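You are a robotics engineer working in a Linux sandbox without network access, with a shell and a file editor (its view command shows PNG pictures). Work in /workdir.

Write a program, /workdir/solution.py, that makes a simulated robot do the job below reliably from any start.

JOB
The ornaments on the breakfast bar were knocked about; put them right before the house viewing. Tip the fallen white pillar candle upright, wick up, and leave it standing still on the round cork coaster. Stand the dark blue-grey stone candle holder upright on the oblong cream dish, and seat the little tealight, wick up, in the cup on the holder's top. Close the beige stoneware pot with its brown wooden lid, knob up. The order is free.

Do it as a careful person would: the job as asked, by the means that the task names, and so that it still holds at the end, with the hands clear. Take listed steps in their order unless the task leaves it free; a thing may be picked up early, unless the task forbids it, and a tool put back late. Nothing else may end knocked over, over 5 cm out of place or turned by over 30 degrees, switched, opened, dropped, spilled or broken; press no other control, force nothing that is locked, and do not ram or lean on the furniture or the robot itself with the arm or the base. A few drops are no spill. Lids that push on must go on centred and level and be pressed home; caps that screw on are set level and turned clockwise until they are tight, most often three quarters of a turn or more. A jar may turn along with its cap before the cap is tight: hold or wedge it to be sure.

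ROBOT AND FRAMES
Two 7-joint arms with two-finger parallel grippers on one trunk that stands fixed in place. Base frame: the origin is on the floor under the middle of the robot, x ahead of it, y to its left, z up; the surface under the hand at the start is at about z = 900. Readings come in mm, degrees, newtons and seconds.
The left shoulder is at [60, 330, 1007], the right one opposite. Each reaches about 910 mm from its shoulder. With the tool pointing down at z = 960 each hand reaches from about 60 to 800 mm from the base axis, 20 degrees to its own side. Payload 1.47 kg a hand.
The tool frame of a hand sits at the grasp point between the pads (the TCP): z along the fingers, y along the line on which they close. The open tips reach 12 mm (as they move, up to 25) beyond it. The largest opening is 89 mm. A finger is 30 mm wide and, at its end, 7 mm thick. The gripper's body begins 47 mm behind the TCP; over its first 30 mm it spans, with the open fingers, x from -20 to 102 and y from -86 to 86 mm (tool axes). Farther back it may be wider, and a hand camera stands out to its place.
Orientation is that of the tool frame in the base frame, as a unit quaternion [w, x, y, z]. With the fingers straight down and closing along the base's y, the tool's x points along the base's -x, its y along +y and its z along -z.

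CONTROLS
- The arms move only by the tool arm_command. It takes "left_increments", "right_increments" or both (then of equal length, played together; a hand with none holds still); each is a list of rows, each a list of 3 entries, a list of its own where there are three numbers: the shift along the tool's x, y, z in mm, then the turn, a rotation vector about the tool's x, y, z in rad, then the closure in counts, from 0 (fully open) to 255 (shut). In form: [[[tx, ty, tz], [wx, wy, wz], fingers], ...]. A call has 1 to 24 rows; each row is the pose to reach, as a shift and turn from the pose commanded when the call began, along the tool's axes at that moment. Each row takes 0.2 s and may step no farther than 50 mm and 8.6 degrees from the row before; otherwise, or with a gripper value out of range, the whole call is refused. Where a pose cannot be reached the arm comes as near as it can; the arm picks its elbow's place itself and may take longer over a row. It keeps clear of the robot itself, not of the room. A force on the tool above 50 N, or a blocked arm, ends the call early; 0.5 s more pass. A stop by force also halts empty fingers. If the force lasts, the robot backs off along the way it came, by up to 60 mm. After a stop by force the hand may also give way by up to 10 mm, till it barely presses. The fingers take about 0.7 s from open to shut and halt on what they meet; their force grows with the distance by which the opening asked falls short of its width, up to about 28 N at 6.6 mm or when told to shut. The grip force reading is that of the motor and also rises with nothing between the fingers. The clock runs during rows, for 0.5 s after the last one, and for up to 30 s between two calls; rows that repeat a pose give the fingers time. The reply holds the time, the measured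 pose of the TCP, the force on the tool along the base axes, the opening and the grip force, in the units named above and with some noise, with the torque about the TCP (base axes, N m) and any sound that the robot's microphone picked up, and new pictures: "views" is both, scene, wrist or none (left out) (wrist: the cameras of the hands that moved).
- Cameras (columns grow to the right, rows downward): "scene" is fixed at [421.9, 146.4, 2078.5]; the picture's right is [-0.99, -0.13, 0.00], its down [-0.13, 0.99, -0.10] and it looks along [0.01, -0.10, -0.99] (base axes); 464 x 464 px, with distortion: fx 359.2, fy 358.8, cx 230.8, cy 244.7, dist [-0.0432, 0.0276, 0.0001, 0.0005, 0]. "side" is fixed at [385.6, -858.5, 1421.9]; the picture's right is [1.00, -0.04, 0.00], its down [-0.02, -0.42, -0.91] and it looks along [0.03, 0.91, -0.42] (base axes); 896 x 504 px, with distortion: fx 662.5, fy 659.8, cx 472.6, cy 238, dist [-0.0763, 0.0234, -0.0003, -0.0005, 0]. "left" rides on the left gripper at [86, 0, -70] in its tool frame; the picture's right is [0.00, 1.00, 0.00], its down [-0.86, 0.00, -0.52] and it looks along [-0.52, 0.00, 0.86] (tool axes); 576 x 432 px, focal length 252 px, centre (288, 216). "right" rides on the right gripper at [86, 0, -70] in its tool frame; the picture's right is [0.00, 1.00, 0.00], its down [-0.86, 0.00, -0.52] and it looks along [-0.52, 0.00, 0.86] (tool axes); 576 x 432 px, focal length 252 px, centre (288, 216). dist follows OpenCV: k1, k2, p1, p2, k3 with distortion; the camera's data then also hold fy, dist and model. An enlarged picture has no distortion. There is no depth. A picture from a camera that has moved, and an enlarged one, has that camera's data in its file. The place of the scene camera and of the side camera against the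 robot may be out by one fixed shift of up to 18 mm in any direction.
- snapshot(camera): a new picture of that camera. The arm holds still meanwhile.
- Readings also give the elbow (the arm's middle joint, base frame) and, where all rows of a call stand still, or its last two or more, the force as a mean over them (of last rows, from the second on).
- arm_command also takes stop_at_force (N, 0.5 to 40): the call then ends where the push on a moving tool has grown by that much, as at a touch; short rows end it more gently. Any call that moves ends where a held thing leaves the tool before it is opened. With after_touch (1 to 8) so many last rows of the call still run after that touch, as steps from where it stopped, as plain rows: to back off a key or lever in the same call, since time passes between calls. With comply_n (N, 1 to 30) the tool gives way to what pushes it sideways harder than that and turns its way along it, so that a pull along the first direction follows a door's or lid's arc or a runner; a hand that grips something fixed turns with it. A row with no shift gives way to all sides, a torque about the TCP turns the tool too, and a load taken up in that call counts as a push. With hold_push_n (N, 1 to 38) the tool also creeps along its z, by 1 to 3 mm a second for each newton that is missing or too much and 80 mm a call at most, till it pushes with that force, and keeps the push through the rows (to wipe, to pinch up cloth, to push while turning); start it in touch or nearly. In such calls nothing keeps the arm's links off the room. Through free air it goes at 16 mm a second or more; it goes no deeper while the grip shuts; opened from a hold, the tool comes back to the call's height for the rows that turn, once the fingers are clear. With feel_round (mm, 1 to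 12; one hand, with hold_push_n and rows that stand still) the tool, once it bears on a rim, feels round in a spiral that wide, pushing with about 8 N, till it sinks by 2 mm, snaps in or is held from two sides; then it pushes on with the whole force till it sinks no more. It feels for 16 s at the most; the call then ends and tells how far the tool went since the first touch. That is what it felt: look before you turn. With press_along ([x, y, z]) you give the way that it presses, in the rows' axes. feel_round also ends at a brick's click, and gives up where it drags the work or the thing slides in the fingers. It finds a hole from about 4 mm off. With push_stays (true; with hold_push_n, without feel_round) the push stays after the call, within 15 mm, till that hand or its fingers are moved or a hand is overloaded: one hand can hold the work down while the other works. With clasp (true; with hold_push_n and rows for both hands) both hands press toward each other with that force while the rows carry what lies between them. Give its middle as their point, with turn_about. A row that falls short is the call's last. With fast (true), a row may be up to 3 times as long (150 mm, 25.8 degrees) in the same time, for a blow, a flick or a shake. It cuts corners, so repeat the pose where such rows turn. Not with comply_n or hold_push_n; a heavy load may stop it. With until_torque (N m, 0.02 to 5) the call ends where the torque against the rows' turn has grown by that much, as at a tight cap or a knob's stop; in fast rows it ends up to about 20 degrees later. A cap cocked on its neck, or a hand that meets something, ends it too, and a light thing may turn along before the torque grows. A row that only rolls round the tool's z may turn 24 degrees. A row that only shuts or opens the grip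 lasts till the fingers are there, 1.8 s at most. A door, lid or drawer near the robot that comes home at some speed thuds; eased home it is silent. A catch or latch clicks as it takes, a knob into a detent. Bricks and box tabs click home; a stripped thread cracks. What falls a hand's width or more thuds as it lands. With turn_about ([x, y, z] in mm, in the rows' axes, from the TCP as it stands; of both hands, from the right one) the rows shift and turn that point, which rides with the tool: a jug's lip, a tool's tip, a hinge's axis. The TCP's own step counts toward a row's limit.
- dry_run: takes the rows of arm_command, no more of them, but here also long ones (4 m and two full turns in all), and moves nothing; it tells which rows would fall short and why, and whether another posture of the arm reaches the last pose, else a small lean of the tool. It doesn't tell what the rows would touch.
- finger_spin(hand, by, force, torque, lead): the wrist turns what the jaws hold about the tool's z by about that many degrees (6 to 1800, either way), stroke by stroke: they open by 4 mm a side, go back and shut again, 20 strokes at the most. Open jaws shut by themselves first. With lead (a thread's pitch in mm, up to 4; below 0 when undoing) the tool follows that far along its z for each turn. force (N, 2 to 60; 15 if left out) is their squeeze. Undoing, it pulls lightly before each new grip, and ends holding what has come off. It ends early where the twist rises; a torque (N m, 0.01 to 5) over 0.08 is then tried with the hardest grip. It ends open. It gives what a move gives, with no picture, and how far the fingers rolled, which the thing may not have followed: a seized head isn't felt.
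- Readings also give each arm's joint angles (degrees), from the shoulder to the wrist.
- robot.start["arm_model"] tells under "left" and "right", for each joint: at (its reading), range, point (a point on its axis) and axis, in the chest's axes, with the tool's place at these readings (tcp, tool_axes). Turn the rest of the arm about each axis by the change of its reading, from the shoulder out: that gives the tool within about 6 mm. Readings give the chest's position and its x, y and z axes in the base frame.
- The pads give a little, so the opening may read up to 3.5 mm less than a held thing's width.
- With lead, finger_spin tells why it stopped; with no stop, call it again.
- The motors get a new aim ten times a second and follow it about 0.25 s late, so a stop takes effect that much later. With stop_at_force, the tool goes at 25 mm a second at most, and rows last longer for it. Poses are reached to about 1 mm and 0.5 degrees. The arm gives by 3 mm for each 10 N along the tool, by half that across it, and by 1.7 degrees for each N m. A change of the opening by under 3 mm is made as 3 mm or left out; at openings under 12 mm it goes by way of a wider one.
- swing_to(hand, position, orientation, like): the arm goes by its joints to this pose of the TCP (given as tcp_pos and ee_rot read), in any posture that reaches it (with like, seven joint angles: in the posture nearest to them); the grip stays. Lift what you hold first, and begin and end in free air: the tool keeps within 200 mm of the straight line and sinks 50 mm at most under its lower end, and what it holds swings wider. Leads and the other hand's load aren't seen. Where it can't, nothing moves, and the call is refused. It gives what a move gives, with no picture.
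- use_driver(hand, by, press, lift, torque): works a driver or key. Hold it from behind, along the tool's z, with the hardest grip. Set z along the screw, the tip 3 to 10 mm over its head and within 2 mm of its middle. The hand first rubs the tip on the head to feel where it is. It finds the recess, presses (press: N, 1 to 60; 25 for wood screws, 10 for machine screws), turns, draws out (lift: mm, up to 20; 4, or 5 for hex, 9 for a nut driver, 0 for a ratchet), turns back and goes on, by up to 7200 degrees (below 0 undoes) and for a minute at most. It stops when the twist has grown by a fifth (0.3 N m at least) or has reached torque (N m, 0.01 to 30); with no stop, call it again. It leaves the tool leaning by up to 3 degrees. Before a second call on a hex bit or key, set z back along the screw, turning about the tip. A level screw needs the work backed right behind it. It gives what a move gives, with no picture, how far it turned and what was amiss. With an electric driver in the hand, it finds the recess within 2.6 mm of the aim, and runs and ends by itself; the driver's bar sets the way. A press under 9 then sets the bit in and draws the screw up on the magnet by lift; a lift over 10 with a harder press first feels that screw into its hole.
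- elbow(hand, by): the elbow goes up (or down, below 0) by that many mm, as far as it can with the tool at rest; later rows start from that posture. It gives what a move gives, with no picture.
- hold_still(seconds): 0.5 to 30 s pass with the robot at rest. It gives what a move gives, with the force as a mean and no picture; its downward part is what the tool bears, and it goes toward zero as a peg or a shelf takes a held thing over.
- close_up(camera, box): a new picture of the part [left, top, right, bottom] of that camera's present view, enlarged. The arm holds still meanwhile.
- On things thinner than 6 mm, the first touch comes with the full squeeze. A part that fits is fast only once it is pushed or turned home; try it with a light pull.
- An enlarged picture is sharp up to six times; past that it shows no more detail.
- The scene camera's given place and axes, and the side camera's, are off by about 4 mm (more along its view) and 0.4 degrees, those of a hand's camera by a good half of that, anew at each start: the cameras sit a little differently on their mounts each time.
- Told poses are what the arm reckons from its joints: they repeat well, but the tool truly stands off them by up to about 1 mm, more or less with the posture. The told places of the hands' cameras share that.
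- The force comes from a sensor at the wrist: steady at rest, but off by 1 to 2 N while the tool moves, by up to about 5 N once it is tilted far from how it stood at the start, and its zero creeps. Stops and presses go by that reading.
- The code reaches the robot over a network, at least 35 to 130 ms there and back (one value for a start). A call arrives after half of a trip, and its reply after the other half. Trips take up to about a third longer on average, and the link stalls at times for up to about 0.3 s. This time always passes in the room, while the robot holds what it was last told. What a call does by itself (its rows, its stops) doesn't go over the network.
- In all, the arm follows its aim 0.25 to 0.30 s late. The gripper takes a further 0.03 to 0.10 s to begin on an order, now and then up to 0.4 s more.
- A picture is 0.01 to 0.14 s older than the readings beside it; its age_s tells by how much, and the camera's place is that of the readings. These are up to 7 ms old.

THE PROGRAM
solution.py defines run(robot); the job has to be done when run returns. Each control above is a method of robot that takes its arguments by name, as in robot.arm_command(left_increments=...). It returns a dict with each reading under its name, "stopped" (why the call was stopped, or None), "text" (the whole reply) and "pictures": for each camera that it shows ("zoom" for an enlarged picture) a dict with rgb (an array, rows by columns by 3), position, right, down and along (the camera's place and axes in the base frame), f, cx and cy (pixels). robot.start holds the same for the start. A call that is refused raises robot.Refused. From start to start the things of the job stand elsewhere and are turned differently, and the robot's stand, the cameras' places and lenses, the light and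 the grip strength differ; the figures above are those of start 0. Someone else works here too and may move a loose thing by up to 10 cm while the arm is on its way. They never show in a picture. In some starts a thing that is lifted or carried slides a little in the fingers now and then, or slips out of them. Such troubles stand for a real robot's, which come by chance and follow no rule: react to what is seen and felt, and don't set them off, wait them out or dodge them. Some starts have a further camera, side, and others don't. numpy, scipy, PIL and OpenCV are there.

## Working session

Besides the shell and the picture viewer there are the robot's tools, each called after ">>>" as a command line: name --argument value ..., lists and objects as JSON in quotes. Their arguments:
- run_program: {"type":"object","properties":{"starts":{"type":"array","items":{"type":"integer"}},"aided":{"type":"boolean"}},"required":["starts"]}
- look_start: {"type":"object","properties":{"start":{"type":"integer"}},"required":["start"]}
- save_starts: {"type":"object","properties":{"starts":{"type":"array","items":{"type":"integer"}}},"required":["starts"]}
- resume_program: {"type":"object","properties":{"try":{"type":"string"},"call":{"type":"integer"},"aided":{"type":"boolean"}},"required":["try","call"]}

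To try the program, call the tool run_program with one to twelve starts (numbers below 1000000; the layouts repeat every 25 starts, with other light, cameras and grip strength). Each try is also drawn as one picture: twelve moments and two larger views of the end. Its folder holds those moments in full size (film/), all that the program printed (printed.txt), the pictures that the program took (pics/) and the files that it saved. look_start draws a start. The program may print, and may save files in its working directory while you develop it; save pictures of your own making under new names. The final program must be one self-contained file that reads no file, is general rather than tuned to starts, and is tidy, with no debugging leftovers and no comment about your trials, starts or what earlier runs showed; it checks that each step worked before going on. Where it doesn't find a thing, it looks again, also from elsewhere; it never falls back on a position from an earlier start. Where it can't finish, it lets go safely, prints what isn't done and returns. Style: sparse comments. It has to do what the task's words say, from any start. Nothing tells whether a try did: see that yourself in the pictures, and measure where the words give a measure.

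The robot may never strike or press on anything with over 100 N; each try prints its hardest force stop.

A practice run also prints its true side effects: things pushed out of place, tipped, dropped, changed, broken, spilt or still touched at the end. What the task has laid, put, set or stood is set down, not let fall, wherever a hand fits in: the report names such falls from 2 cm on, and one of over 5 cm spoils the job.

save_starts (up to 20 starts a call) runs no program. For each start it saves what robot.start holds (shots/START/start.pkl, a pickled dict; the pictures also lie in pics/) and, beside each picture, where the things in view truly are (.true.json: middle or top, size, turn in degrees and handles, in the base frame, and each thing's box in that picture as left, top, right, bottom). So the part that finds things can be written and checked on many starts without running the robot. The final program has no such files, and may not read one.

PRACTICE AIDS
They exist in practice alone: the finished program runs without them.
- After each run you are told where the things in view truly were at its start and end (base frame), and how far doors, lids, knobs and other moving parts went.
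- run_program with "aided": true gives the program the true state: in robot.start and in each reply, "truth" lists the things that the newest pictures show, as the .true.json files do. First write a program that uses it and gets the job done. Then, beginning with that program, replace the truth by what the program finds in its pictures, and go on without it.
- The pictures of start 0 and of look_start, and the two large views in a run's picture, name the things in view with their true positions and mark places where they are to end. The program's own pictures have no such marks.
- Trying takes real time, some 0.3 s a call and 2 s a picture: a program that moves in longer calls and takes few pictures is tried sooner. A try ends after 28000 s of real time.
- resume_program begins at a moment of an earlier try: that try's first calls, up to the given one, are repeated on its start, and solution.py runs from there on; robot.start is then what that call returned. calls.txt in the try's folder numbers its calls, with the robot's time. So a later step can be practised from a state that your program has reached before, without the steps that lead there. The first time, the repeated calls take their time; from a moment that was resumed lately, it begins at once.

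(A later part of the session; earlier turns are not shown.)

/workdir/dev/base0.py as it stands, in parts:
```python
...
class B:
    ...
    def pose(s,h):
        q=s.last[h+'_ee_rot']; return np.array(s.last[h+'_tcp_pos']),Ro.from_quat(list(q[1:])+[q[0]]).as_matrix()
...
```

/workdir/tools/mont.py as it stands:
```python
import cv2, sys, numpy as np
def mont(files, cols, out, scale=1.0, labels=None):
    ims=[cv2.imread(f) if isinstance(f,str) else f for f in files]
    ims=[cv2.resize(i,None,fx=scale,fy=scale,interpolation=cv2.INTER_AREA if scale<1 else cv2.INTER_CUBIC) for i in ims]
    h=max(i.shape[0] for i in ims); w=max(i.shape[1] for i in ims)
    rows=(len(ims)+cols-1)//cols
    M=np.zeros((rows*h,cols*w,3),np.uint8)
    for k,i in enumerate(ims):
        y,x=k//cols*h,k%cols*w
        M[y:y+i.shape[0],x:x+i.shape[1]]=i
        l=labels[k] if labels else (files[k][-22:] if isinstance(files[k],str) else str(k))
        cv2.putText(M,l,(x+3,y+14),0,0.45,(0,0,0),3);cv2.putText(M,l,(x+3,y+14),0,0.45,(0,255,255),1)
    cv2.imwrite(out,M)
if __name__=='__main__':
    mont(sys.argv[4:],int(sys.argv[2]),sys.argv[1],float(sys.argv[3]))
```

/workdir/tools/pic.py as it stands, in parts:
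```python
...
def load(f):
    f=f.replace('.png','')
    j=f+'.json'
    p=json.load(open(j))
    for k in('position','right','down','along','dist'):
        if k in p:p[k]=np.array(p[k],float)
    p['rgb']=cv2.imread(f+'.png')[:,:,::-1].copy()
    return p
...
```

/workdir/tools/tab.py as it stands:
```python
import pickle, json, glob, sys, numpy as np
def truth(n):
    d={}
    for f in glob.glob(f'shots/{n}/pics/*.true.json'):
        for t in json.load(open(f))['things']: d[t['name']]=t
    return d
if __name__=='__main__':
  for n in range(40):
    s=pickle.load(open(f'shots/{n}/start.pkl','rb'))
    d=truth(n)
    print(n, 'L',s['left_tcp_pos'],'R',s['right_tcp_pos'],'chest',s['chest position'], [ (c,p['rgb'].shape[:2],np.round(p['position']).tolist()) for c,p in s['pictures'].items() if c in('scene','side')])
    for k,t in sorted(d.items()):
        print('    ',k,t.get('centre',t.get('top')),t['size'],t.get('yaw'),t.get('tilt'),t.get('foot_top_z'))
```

View /workdir/dev/m1.png

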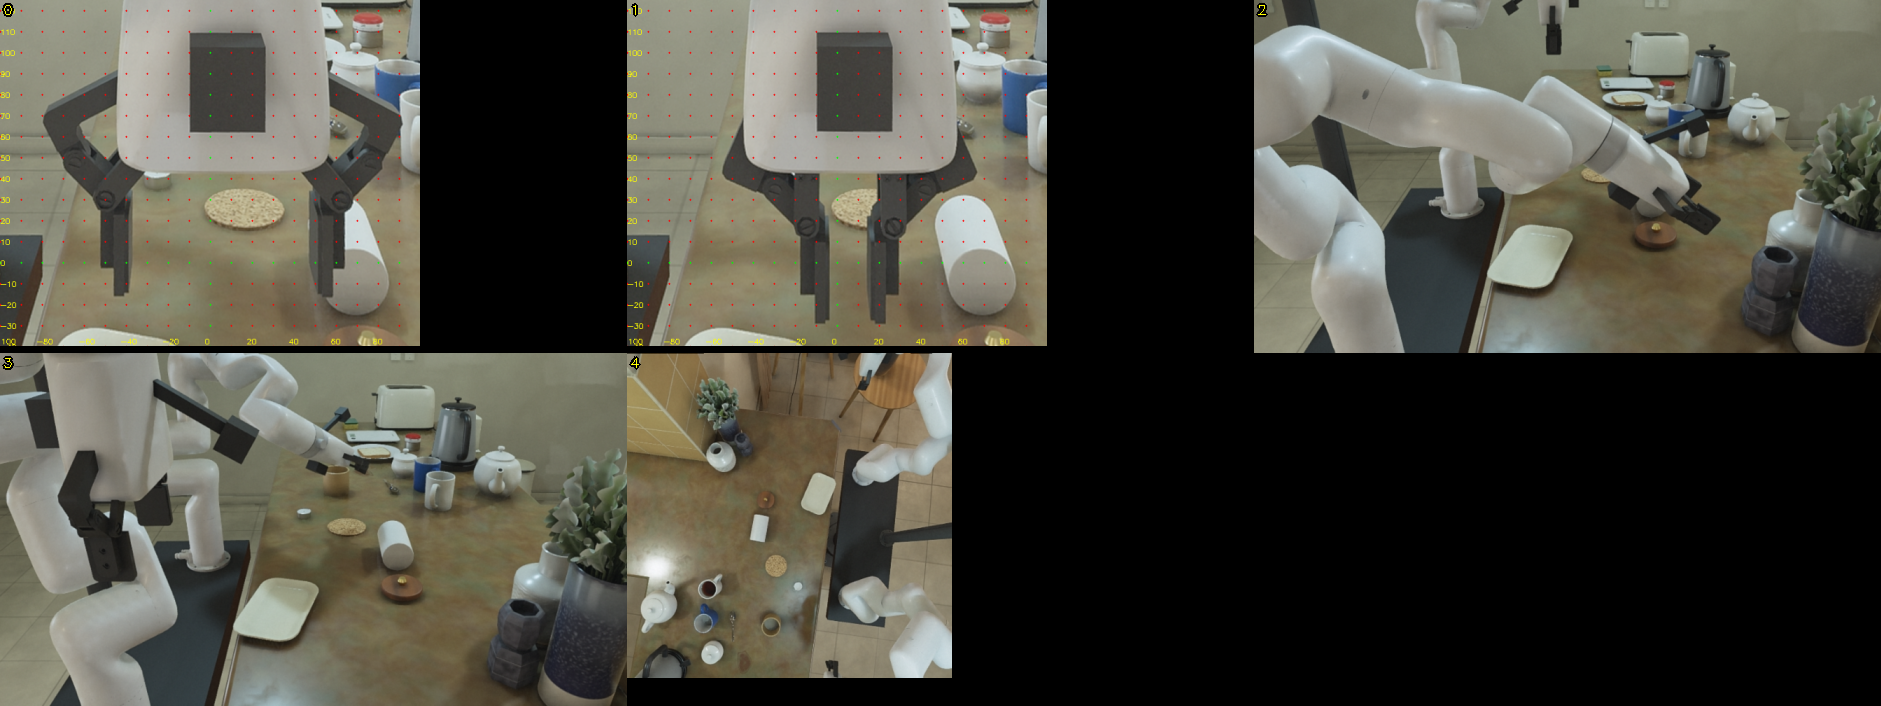

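```bash
cd /workdir; cat > src/a_kin.py <<'E'
from dataclasses import dataclass, field, replace
from itertools import product

import cv2
import numpy as np
from scipy import ndimage
from scipy.spatial.transform import Rotation

TABLE = 900.0
UP = np.array([0.0, 0.0, 1.0])
FLAT = np.array([1.0, 1.0, 0.0])
WIDE_OPEN = 88.8


def norm(v):
    return np.linalg.norm(v, axis=-1)


def unit(v):
    v = np.asarray(v, float)
    return v / (norm(v)[..., None] + 1e-12)


def scaled(amount, v):
    return np.asarray(amount, float)[..., None] * v


def rot(v):
    v = np.asarray(v, float)
    return Rotation.from_rotvec(v.reshape(-1, 3)).as_matrix().reshape(v.shape + (3,))


def rotvec(R):
    return Rotation.from_matrix(R.reshape(-1, 3, 3)).as_rotvec().reshape(R.shape[:-1])


def apply(R, v):
    return np.einsum("...ij,...j->...i", R, v)


def inverse(R):
    return np.swapaxes(R, -1, -2)


def heading(yaw):
    return np.stack([np.cos(yaw), np.sin(yaw), np.zeros_like(yaw, float)], -1)


def bearing(v):
    return np.arctan2(v[..., 1], v[..., 0])


def aim(yaw, tilt):
    """Tool axes with the camera on the side of yaw and the fingers tilted that way."""
    return rot(scaled(yaw, UP)) @ rot(scaled(tilt, [0, -1, 0])) @ np.diag([1.0, -1, -1])


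def righting(axis):
    """The rotation vector that stands this axis upright."""
    return scaled(np.arccos(np.clip(axis @ UP, -1, 1)), unit(np.cross(axis, UP) + [1e-9, 0, 0]))


def fingertip(opening):
    """How far the tips reach beyond the TCP: they swing on 55 mm links."""
    return np.sqrt(55.0 ** 2 - (opening / 2 - 8.9) ** 2) - 30.0


class Kinematics:
    def __init__(self, model, chest):
        self.at = np.radians(model["at"])
        self.low, self.high = np.radians(model["range"]).T
        self.point = np.array(model["point"]) + chest
        self.axis = unit(model["axis"])
        self.tcp = np.array(model["tcp"]) + chest
        self.tool = Rotation.from_matrix(np.array(model["tool_axes"]).T).as_matrix()
        self.shoulder = self.point[0]

    def forward(self, q):
        R, t = np.tile(np.eye(3), (len(q), 1, 1)), np.zeros((len(q), 3))
        turns = rot(scaled(q - self.at, self.axis))
        points, axes = [], []
        for i in range(7):
            points.append(R @ self.point[i] + t)
            axes.append(R @ self.axis[i])
            R = R @ turns[:, i]
            t = points[i] - R @ self.point[i]
        return np.stack(points, 1), np.stack(axes, 1), R @ self.tcp + t, R @ self.tool

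    def follow(self, q, p, R, rounds):
        """Least joint motion to the poses, as the arm does it; also gives the miss in mm."""
        for _ in range(rounds):
            points, axes, here, facing = self.forward(q)
            error = np.hstack([(p - here) / 250, rotvec(R @ inverse(facing))])
            J = np.concatenate([np.cross(axes, here[:, None] - points) / 250, axes], 2)
            step = apply(J, np.linalg.solve(inverse(J) @ J + 1e-3 * np.eye(6), error[..., None])[..., 0])
            step /= np.maximum(1, np.abs(step).max(1, keepdims=True) / 0.5)
            q = np.clip(q + step, self.low, self.high)
        return q, 250 * norm(error)

    def postures(self, p, R, swivel):
        """Elbow-up postures for the poses, with the elbow swung aside by about swivel."""
        q = np.tile(np.radians([0.0, 0, 0, 100, 0, 60, 0]), (len(p), 1))
        q[:, 0] = bearing(p - 200 * R[:, :, 2] - self.shoulder) * self.axis[0, 2] + swivel
        q[:, 2] = -swivel
        _, axes, _, facing = self.forward(q)
        roll = (rotvec(R @ inverse(facing)) * axes[:, 6]).sum(1)
        q[:, 6] = np.clip(roll, self.low[6], self.high[6])
        return self.follow(q, p, R, 14)

    def strain(self, q, elbow):
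        room = np.degrees(np.minimum(q - self.low, self.high - q))
        room[:, 3] = np.minimum(room[:, 3], np.degrees(q[:, 3]) - 22)
        inward = (self.shoulder[1] - elbow[:, 1]) * np.sign(self.shoulder[1])
        return (4 * np.exp(-room / 7).sum(1) + np.exp((self.shoulder[2] + 40 - elbow[:, 2]) / 50)
                + np.exp((inward - 260) / 30))
E
cat > src/b_world.py <<'E'


# Each thing as discs (radius, from, to) along its axis, measured from its foot.
SHAPES = {
    "candle": [(34, 0, 119)],
    "coaster": [(50, 0, 6)],
    "holder": [(38, 0, 62), (33, 62, 124)],
    "dish": [(64, 0, 16)],
    "tealight": [(19, 0, 17)],
    "lid": [(42, 0, 16.5), (9.5, 16.5, 32)],
    "pot": [(40, 0, 75)],
}
# Where each thing belongs, and how high above that one's foot its own foot then is.
GOALS = {"candle": ("coaster", 6.0), "holder": ("dish", 4.0), "tealight": ("holder", 107.0), "lid": ("pot", 71.0)}


@dataclass
class Thing:
    name: str
    foot: np.ndarray
    axis: np.ndarray = field(default_factory=UP.copy)
    yaw: float = 0.0

    @property
    def height(self):
        return SHAPES[self.name][-1][2]

    @property
    def middle(self):
        return self.at(self.height / 2)

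    @property
    def upright(self):
        return self.axis[2] > 0.9

    def at(self, height):
        return self.foot + scaled(height, self.axis)

    def distance(self, points):
        d = points - self.foot
        if self.name == "dish":
            d = d - scaled(np.clip(d @ heading(self.yaw), -37, 37), heading(self.yaw))
        along = d @ self.axis
        across = np.sqrt(np.maximum((d * d).sum(-1) - along ** 2, 0))
        gaps = []
        for radius, low, high in SHAPES[self.name]:
            out, over = across - radius, np.maximum(low - along, along - high)
            gaps.append(np.hypot(np.maximum(out, 0), np.maximum(over, 0)) + np.minimum(np.maximum(out, over), 0))
        return np.min(gaps, 0)

    def spheres(self):
        rows = []
        for radius, low, high in SHAPES[self.name]:
            size = min(radius, high - low, 16) / 2
            ring = heading(np.arange(8) * np.pi / 4) @ rot(righting(self.axis)) * (radius - size)
            for level in np.linspace(low + size, high - size, 1 + int((high - low) // 35)):
                rows += [[*point, size, 5] for point in self.at(level) + ring]
        return np.array(rows)


def tool_spheres(opening):
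    """The hand as rows of x, y, z, radius and the gap that counts as near."""
    h, tip = opening / 2, fingertip(opening)
    half = [(x, h + 3.5, tip - 3.5, 3.5, 1.5) for x in (-11.5, 0, 11.5)]
    half += [(x, h + 6.5, tip - 18, 6.5, 1.5) for x in (-9, 9)]
    half += [(0, h + 14, tip - 40, 14, 2), (0, h + 28, tip - 62, 12, 4), (0, h + 30, tip - 80, 12, 4),
             (0, 28, -69, 22, 2), (0, 22, -100, 30, 5), (0, 14, -135, 38, 8)]
    middle = [(0, 0, -69, 22, 2), (0, 0, -185, 45, 10), (0, 0, -250, 50, 12), (-45, 0, -86, 21, 5),
              (-45, 0, -108, 21, 5), (88, 0, -78, 22, 5), (55, 0, -108, 12, 5)]
    return np.array(half + [(x, -y, *rest) for x, y, *rest in half] + middle, float)


def arm_spheres(points, axes):
    wrist, forearm = points[:, 5], points[:, 3] - points[:, 5]
    centres = [wrist + 40 * axes[:, 5], wrist - 40 * axes[:, 5]] + [wrist + k * forearm for k in (0.25, 0.5, 0.75, 1)]
    return np.stack(centres, 1), np.array([[50, 12]] * 2 + [[62, 15]] * 4, float)


class World:
    def __init__(self):
        self.things = {}
        self.clutter = lambda points: np.full(points.shape[:-1], 500.0)

    def nearness(self, centres, sizes, skip=(), table=True):
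        """About 1 where a sphere touches something, toward 0 where all are well clear."""
        gap = self.clutter(centres)
        if table:
            gap = np.minimum(gap, centres[..., 2] - TABLE)
        for name, thing in self.things.items():
            if name not in skip:
                gap = np.minimum(gap, thing.distance(centres))
        depth = (sizes[..., 0] - gap) / sizes[..., 1]
        return np.where(depth > 0, 1 + depth, np.exp(np.minimum(depth, 0))).max(-1)
E
cat > dev/t3.py <<'E'
import json,glob
d={}
for f in glob.glob('runs/00*/pics/*.true.json')+glob.glob('shots/*/pics/*.true.json'):
    for t in json.load(open(f))['things']: d[t['name']]=t
for k,t in d.items(): print(t)
E
python3 dev/t3.py | cut -c1-150; grep -o "squat vase[^;]*" -r runs/004_start0/* 2>/dev/null | head -2; cat runs/004_start0/pics/010_right.json
```

```text
{'name': 'pillar candle', 'centre': [556.0, 55.0, 934.0], 'size': [68.0, 68.0, 119.0], 'yaw': -2.0, 'tilt': 90, 'foot_top_z': [894.0, 974.0], 'box': [
{'name': 'coaster', 'centre': [447.0, 213.0, 903.0], 'size': [100.0, 100.0, 6.0], 'yaw': -165.0, 'tilt': 0, 'foot_top_z': [900.0, 906.0], 'box': [298,
{'name': 'stone candle holder', 'centre': [684.0, -322.0, 962.0], 'size': [68.0, 77.0, 124.0], 'yaw': -68.0, 'tilt': 0, 'foot_top_z': [900.0, 1024.0],
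{'name': 'butter dish', 'centre': [338.0, -135.0, 908.0], 'size': [190.0, 120.0, 16.0], 'yaw': -147.0, 'tilt': 0, 'foot_top_z': [900.0, 916.0], 'box':
{'name': 'tealight', 'centre': [612.0, 216.0, 908.0], 'size': [38.0, 38.0, 17.0], 'yaw': -36.0, 'tilt': 0, 'foot_top_z': [900.0, 917.0], 'box': [313, 
{'name': 'candle holder cup', 'top': [684.0, -322.0, 1007.0], 'size': [42.0, 42.0], 'yaw': -90.0}
{'name': 'wooden lid', 'centre': [550.0, -85.0, 916.0], 'size': [84.0, 84.0, 32.0], 'yaw': -89.0, 'tilt': 0, 'foot_top_z': [900.0, 932.0], 'box': [140
{'name': 'stoneware pot', 'centre': [433.0, 403.0, 937.0], 'size': [80.0, 80.0, 75.0], 'yaw': 102.0, 'tilt': 0, 'foot_top_z': [900.0, 975.0], 'box': [
{'name': 'leaf bunch', 'centre': [750.0, -370.0, 1092.0], 'size': [205.0, 153.0, 368.0], 'yaw': -90.0, 'tilt': 1, 'foot_top_z': [906.0, 1278.0]}
{'name': 'mug', 'centre': [720.0, 280.0, 947.0], 'size': [116.0, 78.0, 95.0], 'yaw': -120.0, 'tilt': 0, 'foot_top_z': [900.0, 995.0], 'handles': [[693
{"position": [485.4, -322.1, 1130.1], "right": [-0.0051, -1.0, 0.0025], "down": [-0.6418, 0.0014, -0.7668], "along": [0.7668, -0.0055, -0.6418], "f": 252.1, "cx": 288.0, "cy": 216.0, "age_s": 0.015}
```

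```bash
cd /workdir; cat > src/c_plan.py <<'E'


@dataclass
class Style:
    """How a thing is held: widths, the point on its axis, and how far up the pads that lies."""
    width: float
    opening: float
    levels: tuple
    inset: float
    tilts: dict
    withdraw: float = 0.0


STANDING = {
    "tealight": Style(38, 54, (9.5,), 0, {0: 0, 8: 0.5, -8: 0.5, 16: 1.2, -16: 1.2}),
    "lid": Style(18, 36, (19.5,), 0, {0: 0, 9: 0.4, -9: 0.4, 17: 1.2, -17: 1.2}),
    "holder": Style(65, 82, (102,), 10, {35: 0.1, 45: 0, 55: 0, 65: 0.2}, withdraw=90),
    "candle": Style(68, 88, (92,), 12, {0: 0, 25: 0, 45: 0.1, 60: 0.2}),
}
LYING = {
    "candle": Style(68, 88, (76, 85), 12, {18: 0.5, 25: 0.15, 32: 0, 40: 0, 48: 0.1}),
}
STAND_OFF = 70.0
MARGINS = (25.0, 55.0, 95.0, 150.0)


def style_of(thing):
    return (STANDING if thing.upright else LYING)[thing.name]


def grasps(thing):
    """Candidate tool poses on the thing, and how awkward each is."""
    style, rows = style_of(thing), []
    if thing.upright:
        count = 8 if thing.name == "holder" else 24
        turns = [(thing.yaw + k * 2 * np.pi / count, 1, 0) for k in range(count)]
    else:
        slope = np.arcsin(thing.axis[2])
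        turns = [(bearing(thing.axis), -1, slope), (bearing(-thing.axis), 1, -slope)]
    for (yaw, sign, slope), (tilt, effort), level in product(turns, style.tilts.items(), style.levels):
        R = aim(yaw, sign * np.radians(tilt) + slope)
        low_corner = 0 if style.inset else np.clip(tilt * 0.8, -7, 7)
        p = thing.at(level) + (style.inset - fingertip(style.width)) * R[:, 2] + low_corner * R[:, 0]
        rows.append((p, R, effort))
    return [np.array(column) for column in zip(*rows)]


class Route:
    """Ways to carry a thing from tool poses (p, R) to a spot, turned and lifted by given amounts."""

    def __init__(self, thing, spot, p, R, turn, margin, withdraw):
        self.R, self.turn, self.tip = R, turn, righting(thing.axis)
        self.offset = p - thing.middle
        end = spot + UP * thing.height / 2
        level = np.maximum(np.maximum(TABLE + margin, spot[2] + 25) + thing.height / 2, thing.middle[2] + 12)
        self.start = np.broadcast_to(thing.middle, p.shape)
        self.lifted = self.start * FLAT + scaled(level, UP)
        self.clear = self.lifted - withdraw * unit(R[..., 2] * FLAT)
        self.over = end * FLAT + scaled(level, UP)
        self.end = np.broadcast_to(end, p.shape)

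    def stage(self, middle, progress):
        Q = rot(scaled(self.turn * progress, UP)) @ rot(self.tip * progress)
        return middle + apply(Q, self.offset), Q @ self.R, middle, Q

    def lift(self):
        return [self.stage(middle, 0) for middle in (self.lifted, self.clear)]

    def travel(self):
        count = int(max(8, np.max(norm(self.over - self.clear)) / 40))
        return [self.stage(self.clear + (self.over - self.clear) * k, k) for k in np.arange(1, count + 1) / count]

    def landing(self):
        return self.stage(self.end, 1)


class Planner:
    def __init__(self, world, arm):
        self.world, self.arm = world, arm

    def risk(self, q, opening, skip=(), fingers=True):
        points, axes, p, R = self.arm.forward(q)
        tool = tool_spheres(opening)
        if not fingers:
            tool = tool[tool[:, 2] < fingertip(opening) - 10]
        hand = self.world.nearness(p[:, None] + tool[:, :3] @ inverse(R), tool[:, 3:], skip)
        links = self.world.nearness(*arm_spheres(points, axes))
        return 5 * np.maximum(hand, links) + self.arm.strain(q, points[:, 3])

    def step(self, q, p, R, *context, **options):
        moved, miss = self.arm.follow(q, p, R, 4)
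        jump = np.maximum(np.abs(moved - q).max(1) - 0.6, 0)
        return moved, self.risk(moved, *context, **options) + np.maximum(miss - 2, 0) + 5 * jump

    def reach(self, p, R, opening):
        """Postures for tool poses: which pose each is for, its joints and its cost."""
        swivels = np.radians([-50, -15, 20])
        which = np.repeat(np.arange(len(p)), len(swivels))
        q, miss = self.arm.postures(p[which], R[which], np.tile(swivels, len(p)))
        return which, q, self.risk(q, opening) + np.maximum(miss - 2, 0)

    def carry(self, thing, spot, onto, q, p, R, width, withdraw):
        """The cheapest route for each grasp: its cost, turn and margin."""
        turns, margins = np.array(list(product(np.radians(np.arange(-180, 181, 22.5)), MARGINS))).T
        n, m = len(q), len(turns)
        q, p, R = (np.repeat(a, m, 0) for a in (q, p, R))
        turns, margins = np.tile(turns, n), np.tile(margins, n)
        route = Route(thing, spot, p, R, turns, margins, withdraw)
        load = thing.spheres()
        cost = np.zeros(len(q))
        for index, (p, R, middle, Q) in enumerate(route.lift() + route.travel()):
            q, risk = self.step(q, p, R, width, [thing.name])
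            if index:
                centres = middle[:, None] + (load[:, :3] - thing.middle) @ inverse(Q)
                risk += 5 * self.world.nearness(centres, load[:, 3:], [thing.name])
            cost = np.maximum(cost, risk)
        p, R = route.landing()[:2]
        for back in (0, STAND_OFF):
            q, risk = self.step(q, p - back * R[..., 2], R, width + 12, [thing.name, onto], fingers=False)
            cost = np.maximum(cost, risk)
        cost += 0.08 * np.abs(turns) + (route.over[:, 2] - thing.height / 2 - TABLE) / 150
        best = np.arange(n) * m + cost.reshape(n, m).argmin(1)
        return cost[best], turns[best], margins[best]

    def pick(self, thing, spot, onto):
        """The cheapest grasp that also gets the thing to the spot: cost, tool pose, stand-off posture."""
        style = style_of(thing)
        p, R, effort = grasps(thing)
        which, q, cost = self.reach(p, R, style.opening)
        p, R, effort = p[which], R[which], effort[which]
        back, risk = self.step(q, p - STAND_OFF * R[..., 2], R, style.opening)
        cost = np.maximum(cost, risk) + effort
        if cost.min() > 30:
            return cost.min(), None, None, None
        order = np.argsort(cost)
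        order = order[cost[order] < cost.min() + 4]
        order = order[np.unique(np.round(np.linspace(0, 1, 14) ** 2 * (len(order) - 1)).astype(int))]
        total = cost[order] + self.carry(thing, spot, onto, q[order], p[order], R[order], style.width, style.withdraw)[0]
        best = order[total.argmin()]
        return total.min(), p[best], R[best], back[best]
E
cat > src/d_hand.py <<'E'


class Setback(Exception):
    pass


class Link:
    """The robot and its newest readings."""

    def __init__(self, robot):
        self.robot, self.readings = robot, dict(robot.start)

    def call(self, control, **arguments):
        try:
            reply = getattr(self.robot, control)(**arguments)
        except self.robot.Refused as refusal:
            raise Setback(f"{control} was refused: {refusal}")
        self.readings.update(reply)
        return reply


class Hand:
    def __init__(self, link, side, world):
        self.link, self.side, self.closure = link, side, 0
        self.arm = Kinematics(link.readings["arm_model"][side], link.readings["chest position"])
        self.planner = Planner(world, self.arm)

    def reading(self, name):
        return np.array(self.link.readings[f"{self.side}_{name}"], float)

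    @property
    def p(self):
        return self.reading("tcp_pos")

    @property
    def R(self):
        return Rotation.from_quat(np.roll(self.reading("ee_rot"), -1)).as_matrix()

    @property
    def q(self):
        return np.radians(self.reading("joint angles"))

    @property
    def width(self):
        return float(self.reading("grip_width"))

    def play(self, poses, **options):
        p, R = self.p, self.R
        rows = [[((a - p) @ R).tolist(), rotvec(R.T @ b).tolist(), self.closure] for a, b in poses]
        return self.link.call("arm_command", **{f"{self.side}_increments": rows}, **options)["stopped"]

    def move(self, poses, pace=36.0, **options):
        """Pass through tool poses, easing in and out; gives the reason if it was stopped."""
        places, axes = zip((self.p, self.R), *(pose[:2] for pose in poses))
        places, axes = np.array(places), np.array(axes)
        turns = rotvec(axes[1:] @ inverse(axes[:-1]))
        marks = np.r_[0, np.cumsum(np.maximum(norm(np.diff(places, axis=0)) / pace, norm(turns) / 0.125) + 1e-6)]
        count = int(np.ceil(marks[-1])) + 1
        speeds = np.r_[0.5, np.ones(count - 2), 0.5]
        at = np.cumsum(speeds) / speeds.sum() * marks[-1]
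        legs = np.clip(np.searchsorted(marks, at) - 1, 0, len(turns) - 1)
        parts = (at - marks[legs]) / np.diff(marks)[legs]
        rows = [(places[i] + (places[i + 1] - places[i]) * k, rot(turns[i] * k) @ axes[i]) for i, k in zip(legs, parts)]
        rows.append(rows[-1])
        size = int(np.ceil(len(rows) / np.ceil(len(rows) / 20)))
        for first in range(0, len(rows), size):
            stopped = self.play(rows[first:first + size], **options)
            if stopped:
                return stopped
        return None

    def go(self, poses, **options):
        stopped = self.move(poses, **options)
        if stopped:
            raise Setback(stopped)

    def fingers(self, opening):
        self.closure = int(np.clip(round((89.5 - opening) / 0.3535), 0, 255))
        return self.play([(self.p, self.R)] * 3)

    def swing(self, q):
        _, _, p, R = self.arm.forward(q[None])
        orientation = np.roll(Rotation.from_matrix(R[0]).as_quat(), 1)
        reply = self.link.call("swing_to", hand=self.side, position=p[0].tolist(),
                               orientation=orientation.tolist(), like=np.degrees(q).tolist())
        if reply["stopped"]:
            raise Setback(reply["stopped"])
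E
cat > dev/aided.py <<'E'

NAMES={'pillar candle':'candle','coaster':'coaster','stone candle holder':'holder','butter dish':'dish','tealight':'tealight','wooden lid':'lid','stoneware pot':'pot'}
def from_truth(t):
    n=NAMES[t['name']]; tilt=np.radians(t['tilt'])
    ax=heading(np.radians(89.))*np.sin(tilt)+UP*np.cos(tilt)
    th=Thing(n,np.array(t['centre']),ax,np.radians(t['yaw']-(22 if n=='holder' else 0)))
    th.foot=th.foot-ax*th.height/2
    if n=='pot': th.foot[2]+=.5
    if n=='tealight': th.foot[2]+=.5
    return th
def fake_clutter(h):
    L=[((84,82),72,0,176),((74,-59),52,0,226),((66,-48),85,226,378),((36,652),45,0,95),((46,792),45,0,95)]
    h=h.copy()
    def f(P):
        g=[]
        for o,r,a,b in L:
            out=norm(P[...,:2]-h[:2]-o)-r; over=np.maximum(900+a-P[...,2],P[...,2]-900-b)
            g.append(np.hypot(np.maximum(out,0),np.maximum(over,0))+np.minimum(np.maximum(out,over),0))
        return np.min(g,0)
    return f
E
cat > dev/t4.py <<'E'
import sys,pickle,time; sys.path.insert(0,'tools')
for f in ('src/a_kin.py','src/b_world.py','src/c_plan.py','dev/aided.py'): exec(open(f).read())
from tab import truth
np.set_printoptions(precision=0,suppress=True,linewidth=200)
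for n in map(int,sys.argv[1:]):
    s=pickle.load(open(f'shots/{n}/start.pkl','rb'))
    w=World()
    for k,t in truth(n).items():
        if k in NAMES: w.things[NAMES[k]]=from_truth(t)
    w.clutter=fake_clutter(w.things['holder'].foot)
    P={h:Planner(w,Kinematics(s['arm_model'][h],s['chest position'])) for h in('left','right')}
    for name in('candle','lid','holder','tealight'):
        onto,hh=GOALS[name]; spot=w.things[onto].at(hh); t0=time.time()
        r={h:P[h].pick(w.things[name],spot,onto) for h in P}
        h=min(r,key=lambda h:r[h][0]); c,p,R,q=r[h]
        st=style_of(w.things[name])
        cc,turn,m=P[h].carry(w.things[name],spot,onto,P[h].arm.follow(q[None],p,R,4)[0],p[None],R[None],st.width,st.withdraw)
        print(n,name,h,'%.2f %.2f'%(r['left'][0],r['right'][0]),'yaw %.0f tilt %.0f'%(np.degrees(bearing(R[:,0])),np.degrees(np.arcsin(R[2,0]))),np.degrees(q),'carry %.2f'%cc[0],np.degrees(turn),m,'%.1fs'%(time.time()-t0))
        w.things[name]=Thing(name,spot)
E
export OMP_NUM_THREADS=1; python3 dev/t4.py 0 3 6 7 10 13 16 17 21
```

```text
0 candle left 0.39 31.76 yaw -91 tilt 32 [ -2.   7.  14. 108.  34.  62. -95.] carry 0.33 [0.] [25.] 0.6s
0 lid left 2.56 135.13 yaw -104 tilt 9 [ 26.  32.  17.  68.  -1.  77. -64.] carry 1.45 [0.] [150.] 1.7s
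0 holder right 40.63 1.51 yaw 0 tilt 65 [ 24.  -4. -20. 148.   8. -29.  -7.] carry 0.89 [0.] [55.] 0.2s
0 tealight left 1.19 2.43 yaw -105 tilt 0 [ 27. -39. -15. 144. -10.  75. -87.] carry 1.08 [0.] [150.] 1.3s
3 candle left 0.46 0.64 yaw 89 tilt -17 [ 44.  14. -22.  93.  23.  69. 105.] carry 0.39 [0.] [55.] 1.1s
3 lid left 1.89 74.79 yaw -59 tilt 9 [ 32.  34.  17.  65.  -8.  73. -12.] carry 0.76 [0.] [25.] 1.9s
3 holder right 87.52 1.40 yaw 0 tilt 65 [ 20.  -4. -30. 147. -17. -29.   9.] carry 0.73 [0.] [25.] 0.3s
3 tealight left 1.13 47.47 yaw 21 tilt 0 [ 15. -28. -17. 136.  -8.  71.  23.] carry 1.07 [0.] [150.] 1.0s
6 candle left 1.84 31.94 yaw 89 tilt -18 [ 10.  27.  17.  78.   9.  68. 110.] carry 0.97 [-68.] [95.] 0.5s
6 lid right 3.12 1.84 yaw 31 tilt 9 [ 38.  11. -21.  99.   7.  62. -16.] carry 0.76 [0.] [25.] 1.1s
6 holder right 109.65 1.39 yaw 0 tilt 65 [-36.   6.  28. 137. -13. -27.   5.] carry 0.74 [22.] [25.] 0.3s
6 tealight left 2.96 96.71 yaw -174 tilt -16 [ -11.   40.   46.   70.  -38.   69. -139.] carry 1.59 [0.] [150.] 0.6s
7 candle left 0.37 6.21 yaw -91 tilt 32 [  7.  23.  18.  90.  27.  59. -81.] carry 0.27 [0.] [25.] 1.1s
7 lid right 6.74 1.17 yaw -29 tilt 0 [ 2. 17. 16. 89. -5. 75. 47.] carry 0.75 [0.] [25.] 1.1s
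7 holder right 124.24 1.51 yaw 0 tilt 65 [  -3.    3.   -3.  117.  134.    7. -137.] carry 0.82 [68.] [25.] 0.2s
7 tealight right 3.44 1.12 yaw -9 tilt 0 [22. 26. 17. 77. -7. 78. 48.] carry 1.07 [0.] [150.] 1.0s
10 candle left 0.36 2.48 yaw -91 tilt 32 [  3.  10.  15. 106.  33.  59. -90.] carry 0.29 [0.] [25.] 1.0s
10 lid left 2.07 42.50 yaw -59 tilt 9 [ 32.  34.  17.  65.  -8.  73. -12.] carry 0.94 [0.] [25.] 1.5s
10 holder right 87.41 1.36 yaw 0 tilt 65 [ 20.  -4. -30. 147. -17. -29.   9.] carry 0.71 [0.] [25.] 0.2s
10 tealight left 44.44 75.13 yaw -155 tilt -16 [  30.   59.  -21.   26.    7.   85. -134.] carry 40.68 [0.] [25.] 0.7s
13 candle left 0.45 41.73 yaw -91 tilt 32 [  1.  19.  17.  94.  29.  61. -87.] carry 0.38 [-22.] [25.] 0.6s
13 lid left 4.32 78.67 yaw -29 tilt 17 [ 13.  39.  47.  70. -37.  67.  30.] carry 1.94 [0.] [150.] 1.3s
13 holder right 109.64 1.49 yaw 0 tilt 65 [-42.   6.  35. 137. -11. -27.   3.] carry 0.84 [90.] [25.] 0.2s
13 tealight right 2.47 1.93 yaw 169 tilt -8 [  -1.   40.   48.   67.  -35.   79. -126.] carry 1.36 [0.] [150.] 1.0s
16 candle left 0.45 150.87 yaw -91 tilt 38 [ -6.  17.  16.  98.  37.  66. -98.] carry 0.38 [0.] [25.] 0.6s
16 lid left 1.90 36.70 yaw -44 tilt 9 [27. 36. 17. 63. -9. 73. -2.] carry 0.77 [0.] [25.] 1.2s
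16 holder right 85.35 1.37 yaw 0 tilt 65 [ -1.   5.   3. 138.   4. -27.  -3.] carry 0.72 [0.] [25.] 0.2s
16 tealight left 1.63 39.62 yaw -7 tilt 8 [-33.  16.  53.  99. -16.  63.  17.] carry 1.10 [0.] [150.] 0.9s
17 candle left 0.47 99.25 yaw -91 tilt 19 [ 10.  26.  17.  77.  11.  70. -69.] carry 0.39 [0.] [55.] 1.4s
17 lid right 3.12 1.15 yaw 1 tilt 0 [ 7. 20. 16. 84. -6. 77. 22.] carry 0.72 [0.] [25.] 1.0s
17 holder right 120.10 1.43 yaw 0 tilt 65 [-36.   6.  28. 137. -13. -27.   6.] carry 0.78 [45.] [25.] 0.2s
17 tealight left 1.69 111.22 yaw -92 tilt 8 [-47.  18.  52.  96.  -7.  73. -87.] carry 1.16 [22.] [150.] 0.6s
21 candle left 0.37 33.69 yaw -91 tilt 32 [  1.  19.  16.  94.  29.  62. -87.] carry 0.30 [0.] [25.] 0.6s
21 lid left 4.28 125.59 yaw -29 tilt 17 [ 13.  39.  47.  70. -36.  67.  30.] carry 1.90 [0.] [150.] 1.5s
21 holder right 109.21 1.48 yaw 0 tilt 65 [-36.   6.  28. 137. -13. -27.   6.] carry 0.86 [68.] [25.] 0.2s
21 tealight left 1.16 1.29 yaw -73 tilt 0 [  9.  -3.  15. 114.   1.  69. -49.] carry 1.13 [0.] [150.] 1.0s
```

```bash
cd /workdir; python3 - <<'E'
s=open('src/c_plan.py').read()
a=s.index('class Route:'); b=s.index('class Planner:')
s=s[:a]+'''class Route:
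    """Ways to carry a thing from tool poses (p, R) to a spot: low, but over whatever stands between."""

    def __init__(self, world, thing, spot, p, R, turn, margin, withdraw):
        self.thing, self.R, self.turn, self.margin = thing, R, turn, margin
        self.others = [other for other in world.things.values() if other.name != thing.name]
        self.offset = p - thing.middle
        self.start = np.broadcast_to(thing.middle, p.shape)
        self.clear = self.start - withdraw * unit(R[..., 2] * FLAT)
        self.end = np.broadcast_to(spot + UP * thing.height / 2, p.shape)

    def stage(self, middle, progress):
        Q = rot(scaled(self.turn * progress, UP)) @ rot(righting(self.thing.axis) * progress)
        return middle + apply(Q, self.offset), Q @ self.R, middle, Q

    def above(self, place, progress):
        sweep = norm(self.thing.spheres()[:, :2] - self.thing.middle[:2]).max() + 40
        level = TABLE + self.margin
        for other in self.others:
            gap = other.distance(place * FLAT + UP * other.middle[2]) - sweep
            level = np.maximum(level, other.top + 20 - 1.5 * np.maximum(gap, 0))
        return self.stage(place * FLAT + scaled(level + self.thing.height / 2, UP), progress)

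    def lift(self):
        return [self.above(self.start, 0), self.above(self.clear, 0)]

    def travel(self):
        count = int(max(8, np.max(norm(self.end - self.clear)) / 35))
        return [self.above(self.clear + (self.end - self.clear) * k, k) for k in np.arange(1, count + 1) / count]

    def landing(self):
        return self.stage(self.end, 1)


'''+s[b:]
s=s.replace("route = Route(thing,","route = Route(self.world, thing,")
s=s.replace("(route.over[:, 2] - thing.height / 2 - TABLE) / 150","margins / 150")
s=s.replace("16: 1.2, -16: 1.2}","16: 1.2, -16: 1.2, 24: 2.5, -24: 2.5}")
s=s.replace("MARGINS = (25.0, 55.0, 95.0, 150.0)","MARGINS = (22.0, 55.0, 95.0, 150.0)")
open('src/c_plan.py','w').write(s)
s=open('src/b_world.py').read()
s=s.replace('''    @property
    def upright(self):''','''    @property
    def top(self):
        lean = np.sqrt(max(1 - self.axis[2] ** 2, 0))
        return max(self.at(end)[2] + radius * lean for radius, *ends in SHAPES[self.name] for end in ends)

    @property
    def upright(self):''')
open('src/b_world.py','w').write(s)
E
cat > dev/job1.py <<'E'

np.set_printoptions(precision=1,suppress=True,linewidth=200)
PARK=np.radians([-45,-30,0,96,0,114,-47])
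class Job:
    def __init__(s,robot):
        s.link=Link(robot); s.world=World()
        s.hands=[Hand(s.link,side,s.world) for side in('left','right')]
        s.held=None; s.raw={}
        s.sense(); s.world.clutter=fake_clutter(s.world.things['holder'].foot)
    def sense(s,h=None,tag=''):
        r=s.link.call('dry_run',left_increments=[[[0,0,0],[0,0,0],0]])
        for t in r['truth']:
            if t['name'] in NAMES:
                th=from_truth(t); old=s.world.things.get(th.name)
                s.raw[th.name]=t
                if th.name==s.held:
                    rel=(np.array(t['centre'])-h.p)@h.R
                    print('     held',th.name,'rel',rel,'tilt',t['tilt'],'z',t['centre'][2])
                    continue
                if old is not None and norm(old.middle-th.middle)>3: print('  !!',tag,th.name,'moved',old.middle,'->',th.middle,'tilt',t['tilt'])
                s.world.things[th.name]=th
        if h: print('  ',tag,'t',s.link.readings['t'],h.p,'w',h.width,h.reading('grasp_force'),'F',h.reading('force'))
    def transfer(s,name):
        W=s.world; onto,hh=GOALS[name]
        thing=W.things[name]; spot=W.things[onto].at(hh); style=style_of(thing)
        plans=[(h.planner.pick(thing,spot,onto),h) for h in s.hands]
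        (c,p,R,q),h=min(plans,key=lambda a:a[0][0])
        print(name,h.side,'cost %.2f'%c,'yaw %.0f tilt %.0f'%(np.degrees(bearing(R[:,0])),np.degrees(np.arcsin(R[2,0]))))
        for o in s.hands:
            if o is not h and norm(o.q-PARK)>.3: o.swing(PARK)
        h.fingers(style.opening)
        pre=p-STAND_OFF*R[:,2]
        qh=h.arm.follow(q[None],pre+UP*70-40*unit((pre-h.arm.shoulder)*FLAT),R,6)[0][0]
        h.swing(qh); s.sense(h,'hover')
        h.go([(pre,R)]); s.sense(h,'pre')
        if norm(W.things[name].middle-thing.middle)>8: raise Setback('moved')
        h.go([(p,R)],pace=15); s.sense(h,'at')
        if norm(W.things[name].middle-thing.middle)>8: 
            h.go([(pre,R)]); raise Setback('moved')
        h.fingers(style.width-12); s.held=name; s.sense(h,'shut')
        try:
            spot=W.things[onto].at(hh)
            cc,turn,m=h.planner.carry(thing,spot,onto,h.q[None],h.p[None],h.R[None],style.width,style.withdraw)
            route=Route(W,thing,spot,h.p,h.R,turn[0],m[0],style.withdraw)
            h.go(route.lift(),pace=20); s.sense(h,'lifted')
            tr=route.travel(); k=len(tr)//3
            for part in (tr[:k],tr[k:2*k],tr[2*k:]):
                h.go(part,pace=30); s.sense(h,'travel')
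            s.link.call('snapshot',camera=h.side)
            pl,Rl=route.landing()[:2]
            spot=W.things[onto].at(hh)
            pl=pl+(spot-np.array(s.raw[name]['centre']))*FLAT
            h.go([(pl*FLAT+UP*h.p[2],Rl)]); s.sense(h,'over')
            h.go([(pl+UP*(22 if name=='tealight' else 10),Rl)])
            st=h.move([(pl-UP*8,Rl)],pace=4,stop_at_force=4); print('   down',st,'rest',h.p-pl); s.sense(h,'down')
        except Setback as e:
            print('  SETBACK',e); s.held=None; s.link.call('hold_still',seconds=2); s.sense(h,'after'); print(s.raw[name]); s.link.call('snapshot',camera='scene')
            h.fingers(style.opening); h.go([(h.p+UP*80,h.R)]); raise
        s.held=None; W.things[name]=Thing(name,spot)
        h.fingers(style.width+14); h.go([(h.p-STAND_OFF*h.R[:,2],h.R)],pace=20); h.go([(h.p+UP*70,h.R)]); s.sense(h,'left')
        print('  result',s.raw[name]['centre'],s.raw[name]['tilt'],'spot',spot)
        s.link.call('snapshot',camera=h.side)
def run(robot):
    j=Job(robot)
    for name in('candle','lid','holder','tealight'):
        for k in range(3):
            try: j.transfer(name); break
            except Setback as e:
                print('retry',e); j.sense()
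                if name!='candle' and not j.world.things[name].upright: break
    for h in j.hands: h.swing(PARK)
E
cat src/a_kin.py src/b_world.py src/c_plan.py src/d_hand.py dev/aided.py dev/job1.py > solution.py; export OMP_NUM_THREADS=1; python3 dev/t4.py 10 6 | cut -c1-170
```

```text
10 candle left 0.32 2.55 yaw -91 tilt 32 [  3.  10.  15. 106.  33.  59. -90.] carry 0.25 [0.] [22.] 0.9s
10 lid left 1.39 40.85 yaw -44 tilt 9 [ 33.  34.  17.  66. -10.  72.   4.] carry 0.26 [0.] [22.] 1.5s
10 holder right 87.41 1.32 yaw 0 tilt 65 [ 20.  -4. -30. 147. -17. -29.   9.] carry 0.67 [0.] [22.] 0.2s
10 tealight left 1.72 16.10 yaw -20 tilt 16 [ 11.  43.  16.  56. -12.  67.   5.] carry 0.37 [0.] [22.] 0.9s
6 candle left 1.35 31.94 yaw 89 tilt -18 [ 10.  27.  17.  78.   9.  68. 110.] carry 0.48 [-68.] [22.] 0.5s
6 lid right 1.66 1.37 yaw 31 tilt 9 [ 38.  11. -21.  99.   7.  62. -16.] carry 0.28 [0.] [22.] 0.9s
6 holder right 109.65 1.35 yaw 0 tilt 65 [-36.   6.  28. 137. -13. -27.   5.] carry 0.70 [22.] [22.] 0.3s
6 tealight left 1.58 56.94 yaw 6 tilt 16 [ 33.  34. -23.  71.   7.  62.  19.] carry 0.25 [0.] [22.] 0.6s
```

>>> run_program --starts '[0]' --aided true

```text
start 0: the program ran to its end; ended at 126 s after 118 calls; force stops 0; side effects: none; picture: runs/006_start0/film.png
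truly, at the start (base frame, mm): pillar candle middle [556.0, 55.0, 934.0], turned -2.0 degrees; coaster middle [458.0, 213.0, 903.0], turned 170.0 degrees; stone candle holder middle [684.0, -322.0, 962.0], turned -68.0 degrees; butter dish middle [307.0, -149.0, 908.0], turned 74.0 degrees; tealight middle [346.0, 290.0, 908.0], turned -75.0 degrees; candle holder cup top [684.0, -322.0, 1007.0], turned -90.0 degrees; wooden lid middle [550.0, -85.0, 916.0], turned -89.0 degrees; stoneware pot middle [441.0, 467.0, 937.0], turned -152.0 degrees
truly, at the end (base frame, mm): pillar candle middle [460.0, 226.0, 965.0], turned -81.0 degrees; coaster middle [459.0, 216.0, 903.0], turned 170.0 degrees; stone candle holder middle [307.0, -149.0, 968.0], turned -68.0 degrees; butter dish middle [307.0, -149.0, 908.0], turned 74.0 degrees; tealight middle [307.0, -147.0, 1022.0], turned -78.0 degrees; candle holder cup top [307.0, -149.0, 1013.0], turned -90.0 degrees; wooden lid middle [440.0, 467.0, 986.0], turned -89.0 degrees; stoneware pot middle [441.0, 467.0, 937.0], turned -152.0 degrees
truly, parts that move: kettle switch turns from 0 (shut) to 14 (open) degrees: 0 at the start, 0 to 0 on the way, 0 at the end; bar cupboard right door turns from 0 (shut) to 92 (open) degrees: 0 at the start, 0 to 0 on the way, 0 at the end
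held holder rel [-36.1   0.3  28.3] tilt 0 z 984.0
   lifted t 73.5 [ 584.6 -321.8 1028.7] w 66.8 27.9 F [-0.5  0.3 -6.1]
     held holder rel [-35.6  -0.1  28.2] tilt 0 z 984.0
   travel t 75.4 [ 489.5 -264.1 1028.2] w 66.8 28.0 F [-0.1  1.1 -6.2]
     held holder rel [-35.6   0.9  27.9] tilt 1 z 998.0
   travel t 77.3 [ 393.4 -205.8 1041.9] w 66.8 28.0 F [-0.5  0.7 -6. ]
     held holder rel [-36.6  -0.1  27.9] tilt 1 z 998.0
   travel t 79.2 [ 298.  -148.3 1042.9] w 66.8 27.8 F [-0.5  0.5 -6.2]
     held holder rel [-36.2   0.4  27.9] tilt 1 z 998.0
   over t 80.7 [ 297.8 -149.8 1042.6] w 66.8 27.5 F [-0.2  0.6 -6. ]
   down stopped in row 5 (right hand): the force on the tool changed by as much as was asked; the commanded pose now lies on the row's line, as far along as the tool got rest [-0.1  0.1  2.6]
     held holder rel [-35.9  -0.2  27.7] tilt 0 z 969.0
   down t 83.5 [ 296.9 -149.2 1013.2] w 66.8 28.0 F [ 0.1  0.2 -4.5]
   left t 88.3 [ 233.3 -148.5 1112.5] w 78.8 0.1 F [-0.2  0.5 -0.2]
  result [307.0, -149.0, 968.0] 0 spot [ 307. -149.  904.]
tealight left cost 0.37 yaw -105 tilt 0
   hover t 98.1 [ 306.3  294.9 1073.3] w 53.6 0.0 F [ 0.   0.  -0.2]
   pre t 99.8 [ 345.9  291.  1003.9] w 53.6 0.0 F [ 0.1  0.2 -0.1]
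   at t 101.9 [346.5 289.8 933.7] w 53.6 0.1 F [0.  0.2 0. ]
     held tealight rel [-0.3  0.7 25.8] tilt 0 z 908.0
   shut t 103.6 [346.5 289.7 933.8] w 37.6 28.0 F [0.1 0.  0.6]
     held tealight rel [-0.1  0.5 25.8] tilt 0 z 984.0
   lifted t 105.6 [ 346.4  288.9 1009.8] w 37.6 28.0 F [ 0.1  0.2 -0.2]
     held tealight rel [-0.5  1.  25.9] tilt 0 z 952.0
   travel t 107.9 [333.8 143.3 977.9] w 37.6 27.2 F [ 0.1  0.4 -0.5]
     held tealight rel [-0.6  0.2 26.6] tilt 0 z 970.0
   travel t 110.2 [321.   -2.4 996.6] w 37.6 27.5 F [ 0.3  0.4 -0.2]
     held tealight rel [-0.1  0.2 31.4] tilt 0 z 1052.0
   travel t 112.8 [ 307.1 -150.  1083.4] w 37.6 28.0 F [ 0.2  0.1 -0.3]
     held tealight rel [-0.6  0.2 31.5] tilt 0 z 1053.0
   over t 114.2 [ 308.  -148.5 1084.5] w 37.6 28.1 F [ 0.2  0.3 -0.2]
   down stopped in row 6 (left hand): the force on the tool changed by as much as was asked; the commanded pose now lies on the row's line, as far along as the tool got rest [-0.1  0.5  9. ]
     held tealight rel [ 0.1  0.5 30.8] tilt 0 z 1025.0
   down t 117.4 [ 307.4 -147.8 1055.8] w 37.6 27.4 F [0.3 0.1 0. ]
   left t 122.1 [ 307.5 -147.1 1195.6] w 51.6 0.0 F [-0.1  0.3 -0.1]
  result [307.0, -147.0, 1022.0] 0 spot [ 307. -149. 1013.]
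```

```bash
cd /workdir; head -48 runs/006_start0/printed.txt | cut -c1-130; python3 tools/mont.py dev/m1.png 4 0.75 $(ls runs/006_start0/pics/*.png | grep -v 000_)
```

```text
candle left cost 0.45 yaw -91 tilt 32
   hover t 6.8 [ 520.4  137.  1069.4] w 88.8 0.1 F [ 0.3  0.4 -0.3]
   pre t 8.5 [557.4 120.8 999.3] w 88.8 0.0 F [-0.2  0.5  0. ]
   at t 10.6 [556.2  83.6 939.4] w 88.8 0.0 F [ 0.2  0.1 -0.4]
     held candle rel [21.3 -0.  20.7] tilt 90 z 934.0
   shut t 12.1 [556.4  84.  940.3] w 64.8 24.4 F [1.1 0.3 1.9]
     held candle rel [21.9 -0.2 21. ] tilt 90 z 1014.0
   lifted t 14.3 [ 556.3   84.7 1020.2] w 64.4 23.3 F [ 0.2  0.1 -3.8]
     held candle rel [20.9  0.3 24. ] tilt 63 z 1011.0
   travel t 16.2 [ 531.7  118.6 1031.2] w 64.4 22.8 F [ 0.1  0.5 -4. ]
     held candle rel [20.4  0.7 27. ] tilt 37 z 1009.0
   travel t 18.1 [ 507.8  149.9 1039.9] w 64.4 23.2 F [-0.1  0.1 -4.1]
     held candle rel [24.8  0.3 30. ] tilt 8 z 1007.0
   travel t 20.6 [ 457.1  206.7 1043.9] w 64.4 23.6 F [-0.3  0.2 -3.7]
     held candle rel [24.6  0.7 30. ] tilt 8 z 1007.0
   over t 22.1 [ 458.5  200.6 1043.8] w 64.4 23.5 F [-0.5  0.3 -3.8]
   down stopped in row 3 (left hand): the force on the tool changed by as much as was asked; the commanded pose now lies on the ro
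     held candle rel [24.6  0.9 29.2] tilt 8 z 970.0
   down t 24.7 [ 459.5  201.  1006.2] w 64.4 23.2 F [ 0.1  0.  -1.8]
  !! left candle moved [458.  213.  965.5] -> [460. 226. 965.] tilt 0
  !! left coaster moved [458. 213. 903.] -> [459. 216. 903.] tilt 0
   left t 29.6 [ 458.5  141.8 1112.9] w 81.2 0.1 F [-0.4 -0.2  0. ]
  result [460.0, 226.0, 965.0] 0 spot [458. 213. 906.]
lid left cost 0.72 yaw -44 tilt 0
   hover t 34.8 [ 519.5  -59.1 1084.5] w 36.4 0.0 F [-0.3  0.4 -0.5]
   pre t 36.5 [ 549.9  -85.5 1014.5] w 36.4 0.0 F [ 0.1  0.  -0.1]
   at t 38.6 [549.5 -84.5 944.3] w 36.4 0.1 F [ 0.  -0.1 -0.1]
     held lid rel [ 0.7  0.  28.6] tilt 0 z 916.0
   shut t 40.1 [549.5 -84.5 944.6] w 18.0 28.0 F [-0.2  0.   0.3]
     held lid rel [ 0.4  0.2 28.3] tilt 0 z 938.0
   lifted t 41.8 [549.9 -84.6 966.3] w 18.0 28.3 F [ 0.1  0.  -0.8]
     held lid rel [ 0.5  0.6 28.7] tilt 0 z 998.0
   travel t 44.3 [ 515.1   87.8 1026.7] w 18.0 27.3 F [ 0.2  0.4 -0.8]
     held lid rel [ 0.8  0.6 28.8] tilt 0 z 1060.0
   travel t 46.8 [ 480.9  261.  1088.8] w 18.0 27.7 F [ 0.  -0.3 -0.6]
     held lid rel [ 1.  -0.1 28.5] tilt 0 z 1010.0
   travel t 49.5 [ 440.2  466.7 1038.5] w 18.0 27.0 F [ 0.3  0.1 -0.6]
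     held lid rel [ 0.8  0.9 27.9] tilt 0 z 1011.0
   over t 50.9 [ 441.1  469.2 1038.9] w 18.0 27.6 F [-0.2  0.2 -0.4]
   down stopped in row 6 (left hand): the force on the tool changed by as much as was asked; the commanded pose now lies on the ro
     held lid rel [ 0.4  0.6 28.2] tilt 0 z 986.0
   down t 54.0 [ 440.1  467.8 1014.2] w 18.0 27.8 F [0.1 0.3 0.1]
   left t 58.7 [ 440.7  468.9 1154. ] w 31.6 0.0 F [ 0.1  0.1 -0.1]
  result [440.0, 467.0, 986.0] 0 spot [441. 467. 971.]
holder right cost 1.41 yaw 0 tilt 65
   hover t 65.7 [ 571.8 -322.9 1105.1] w 82.0 0.1 F [-0.3  0.5 -0.1]
   pre t 67.4 [ 612.3 -322.1 1035.9] w 82.0 0.0 F [-0.5  1.   0.2]
   at t 69.6 [ 675.  -322.3 1006.5] w 82.0 0.0 F [-0.1  0.5 -0.1]
```

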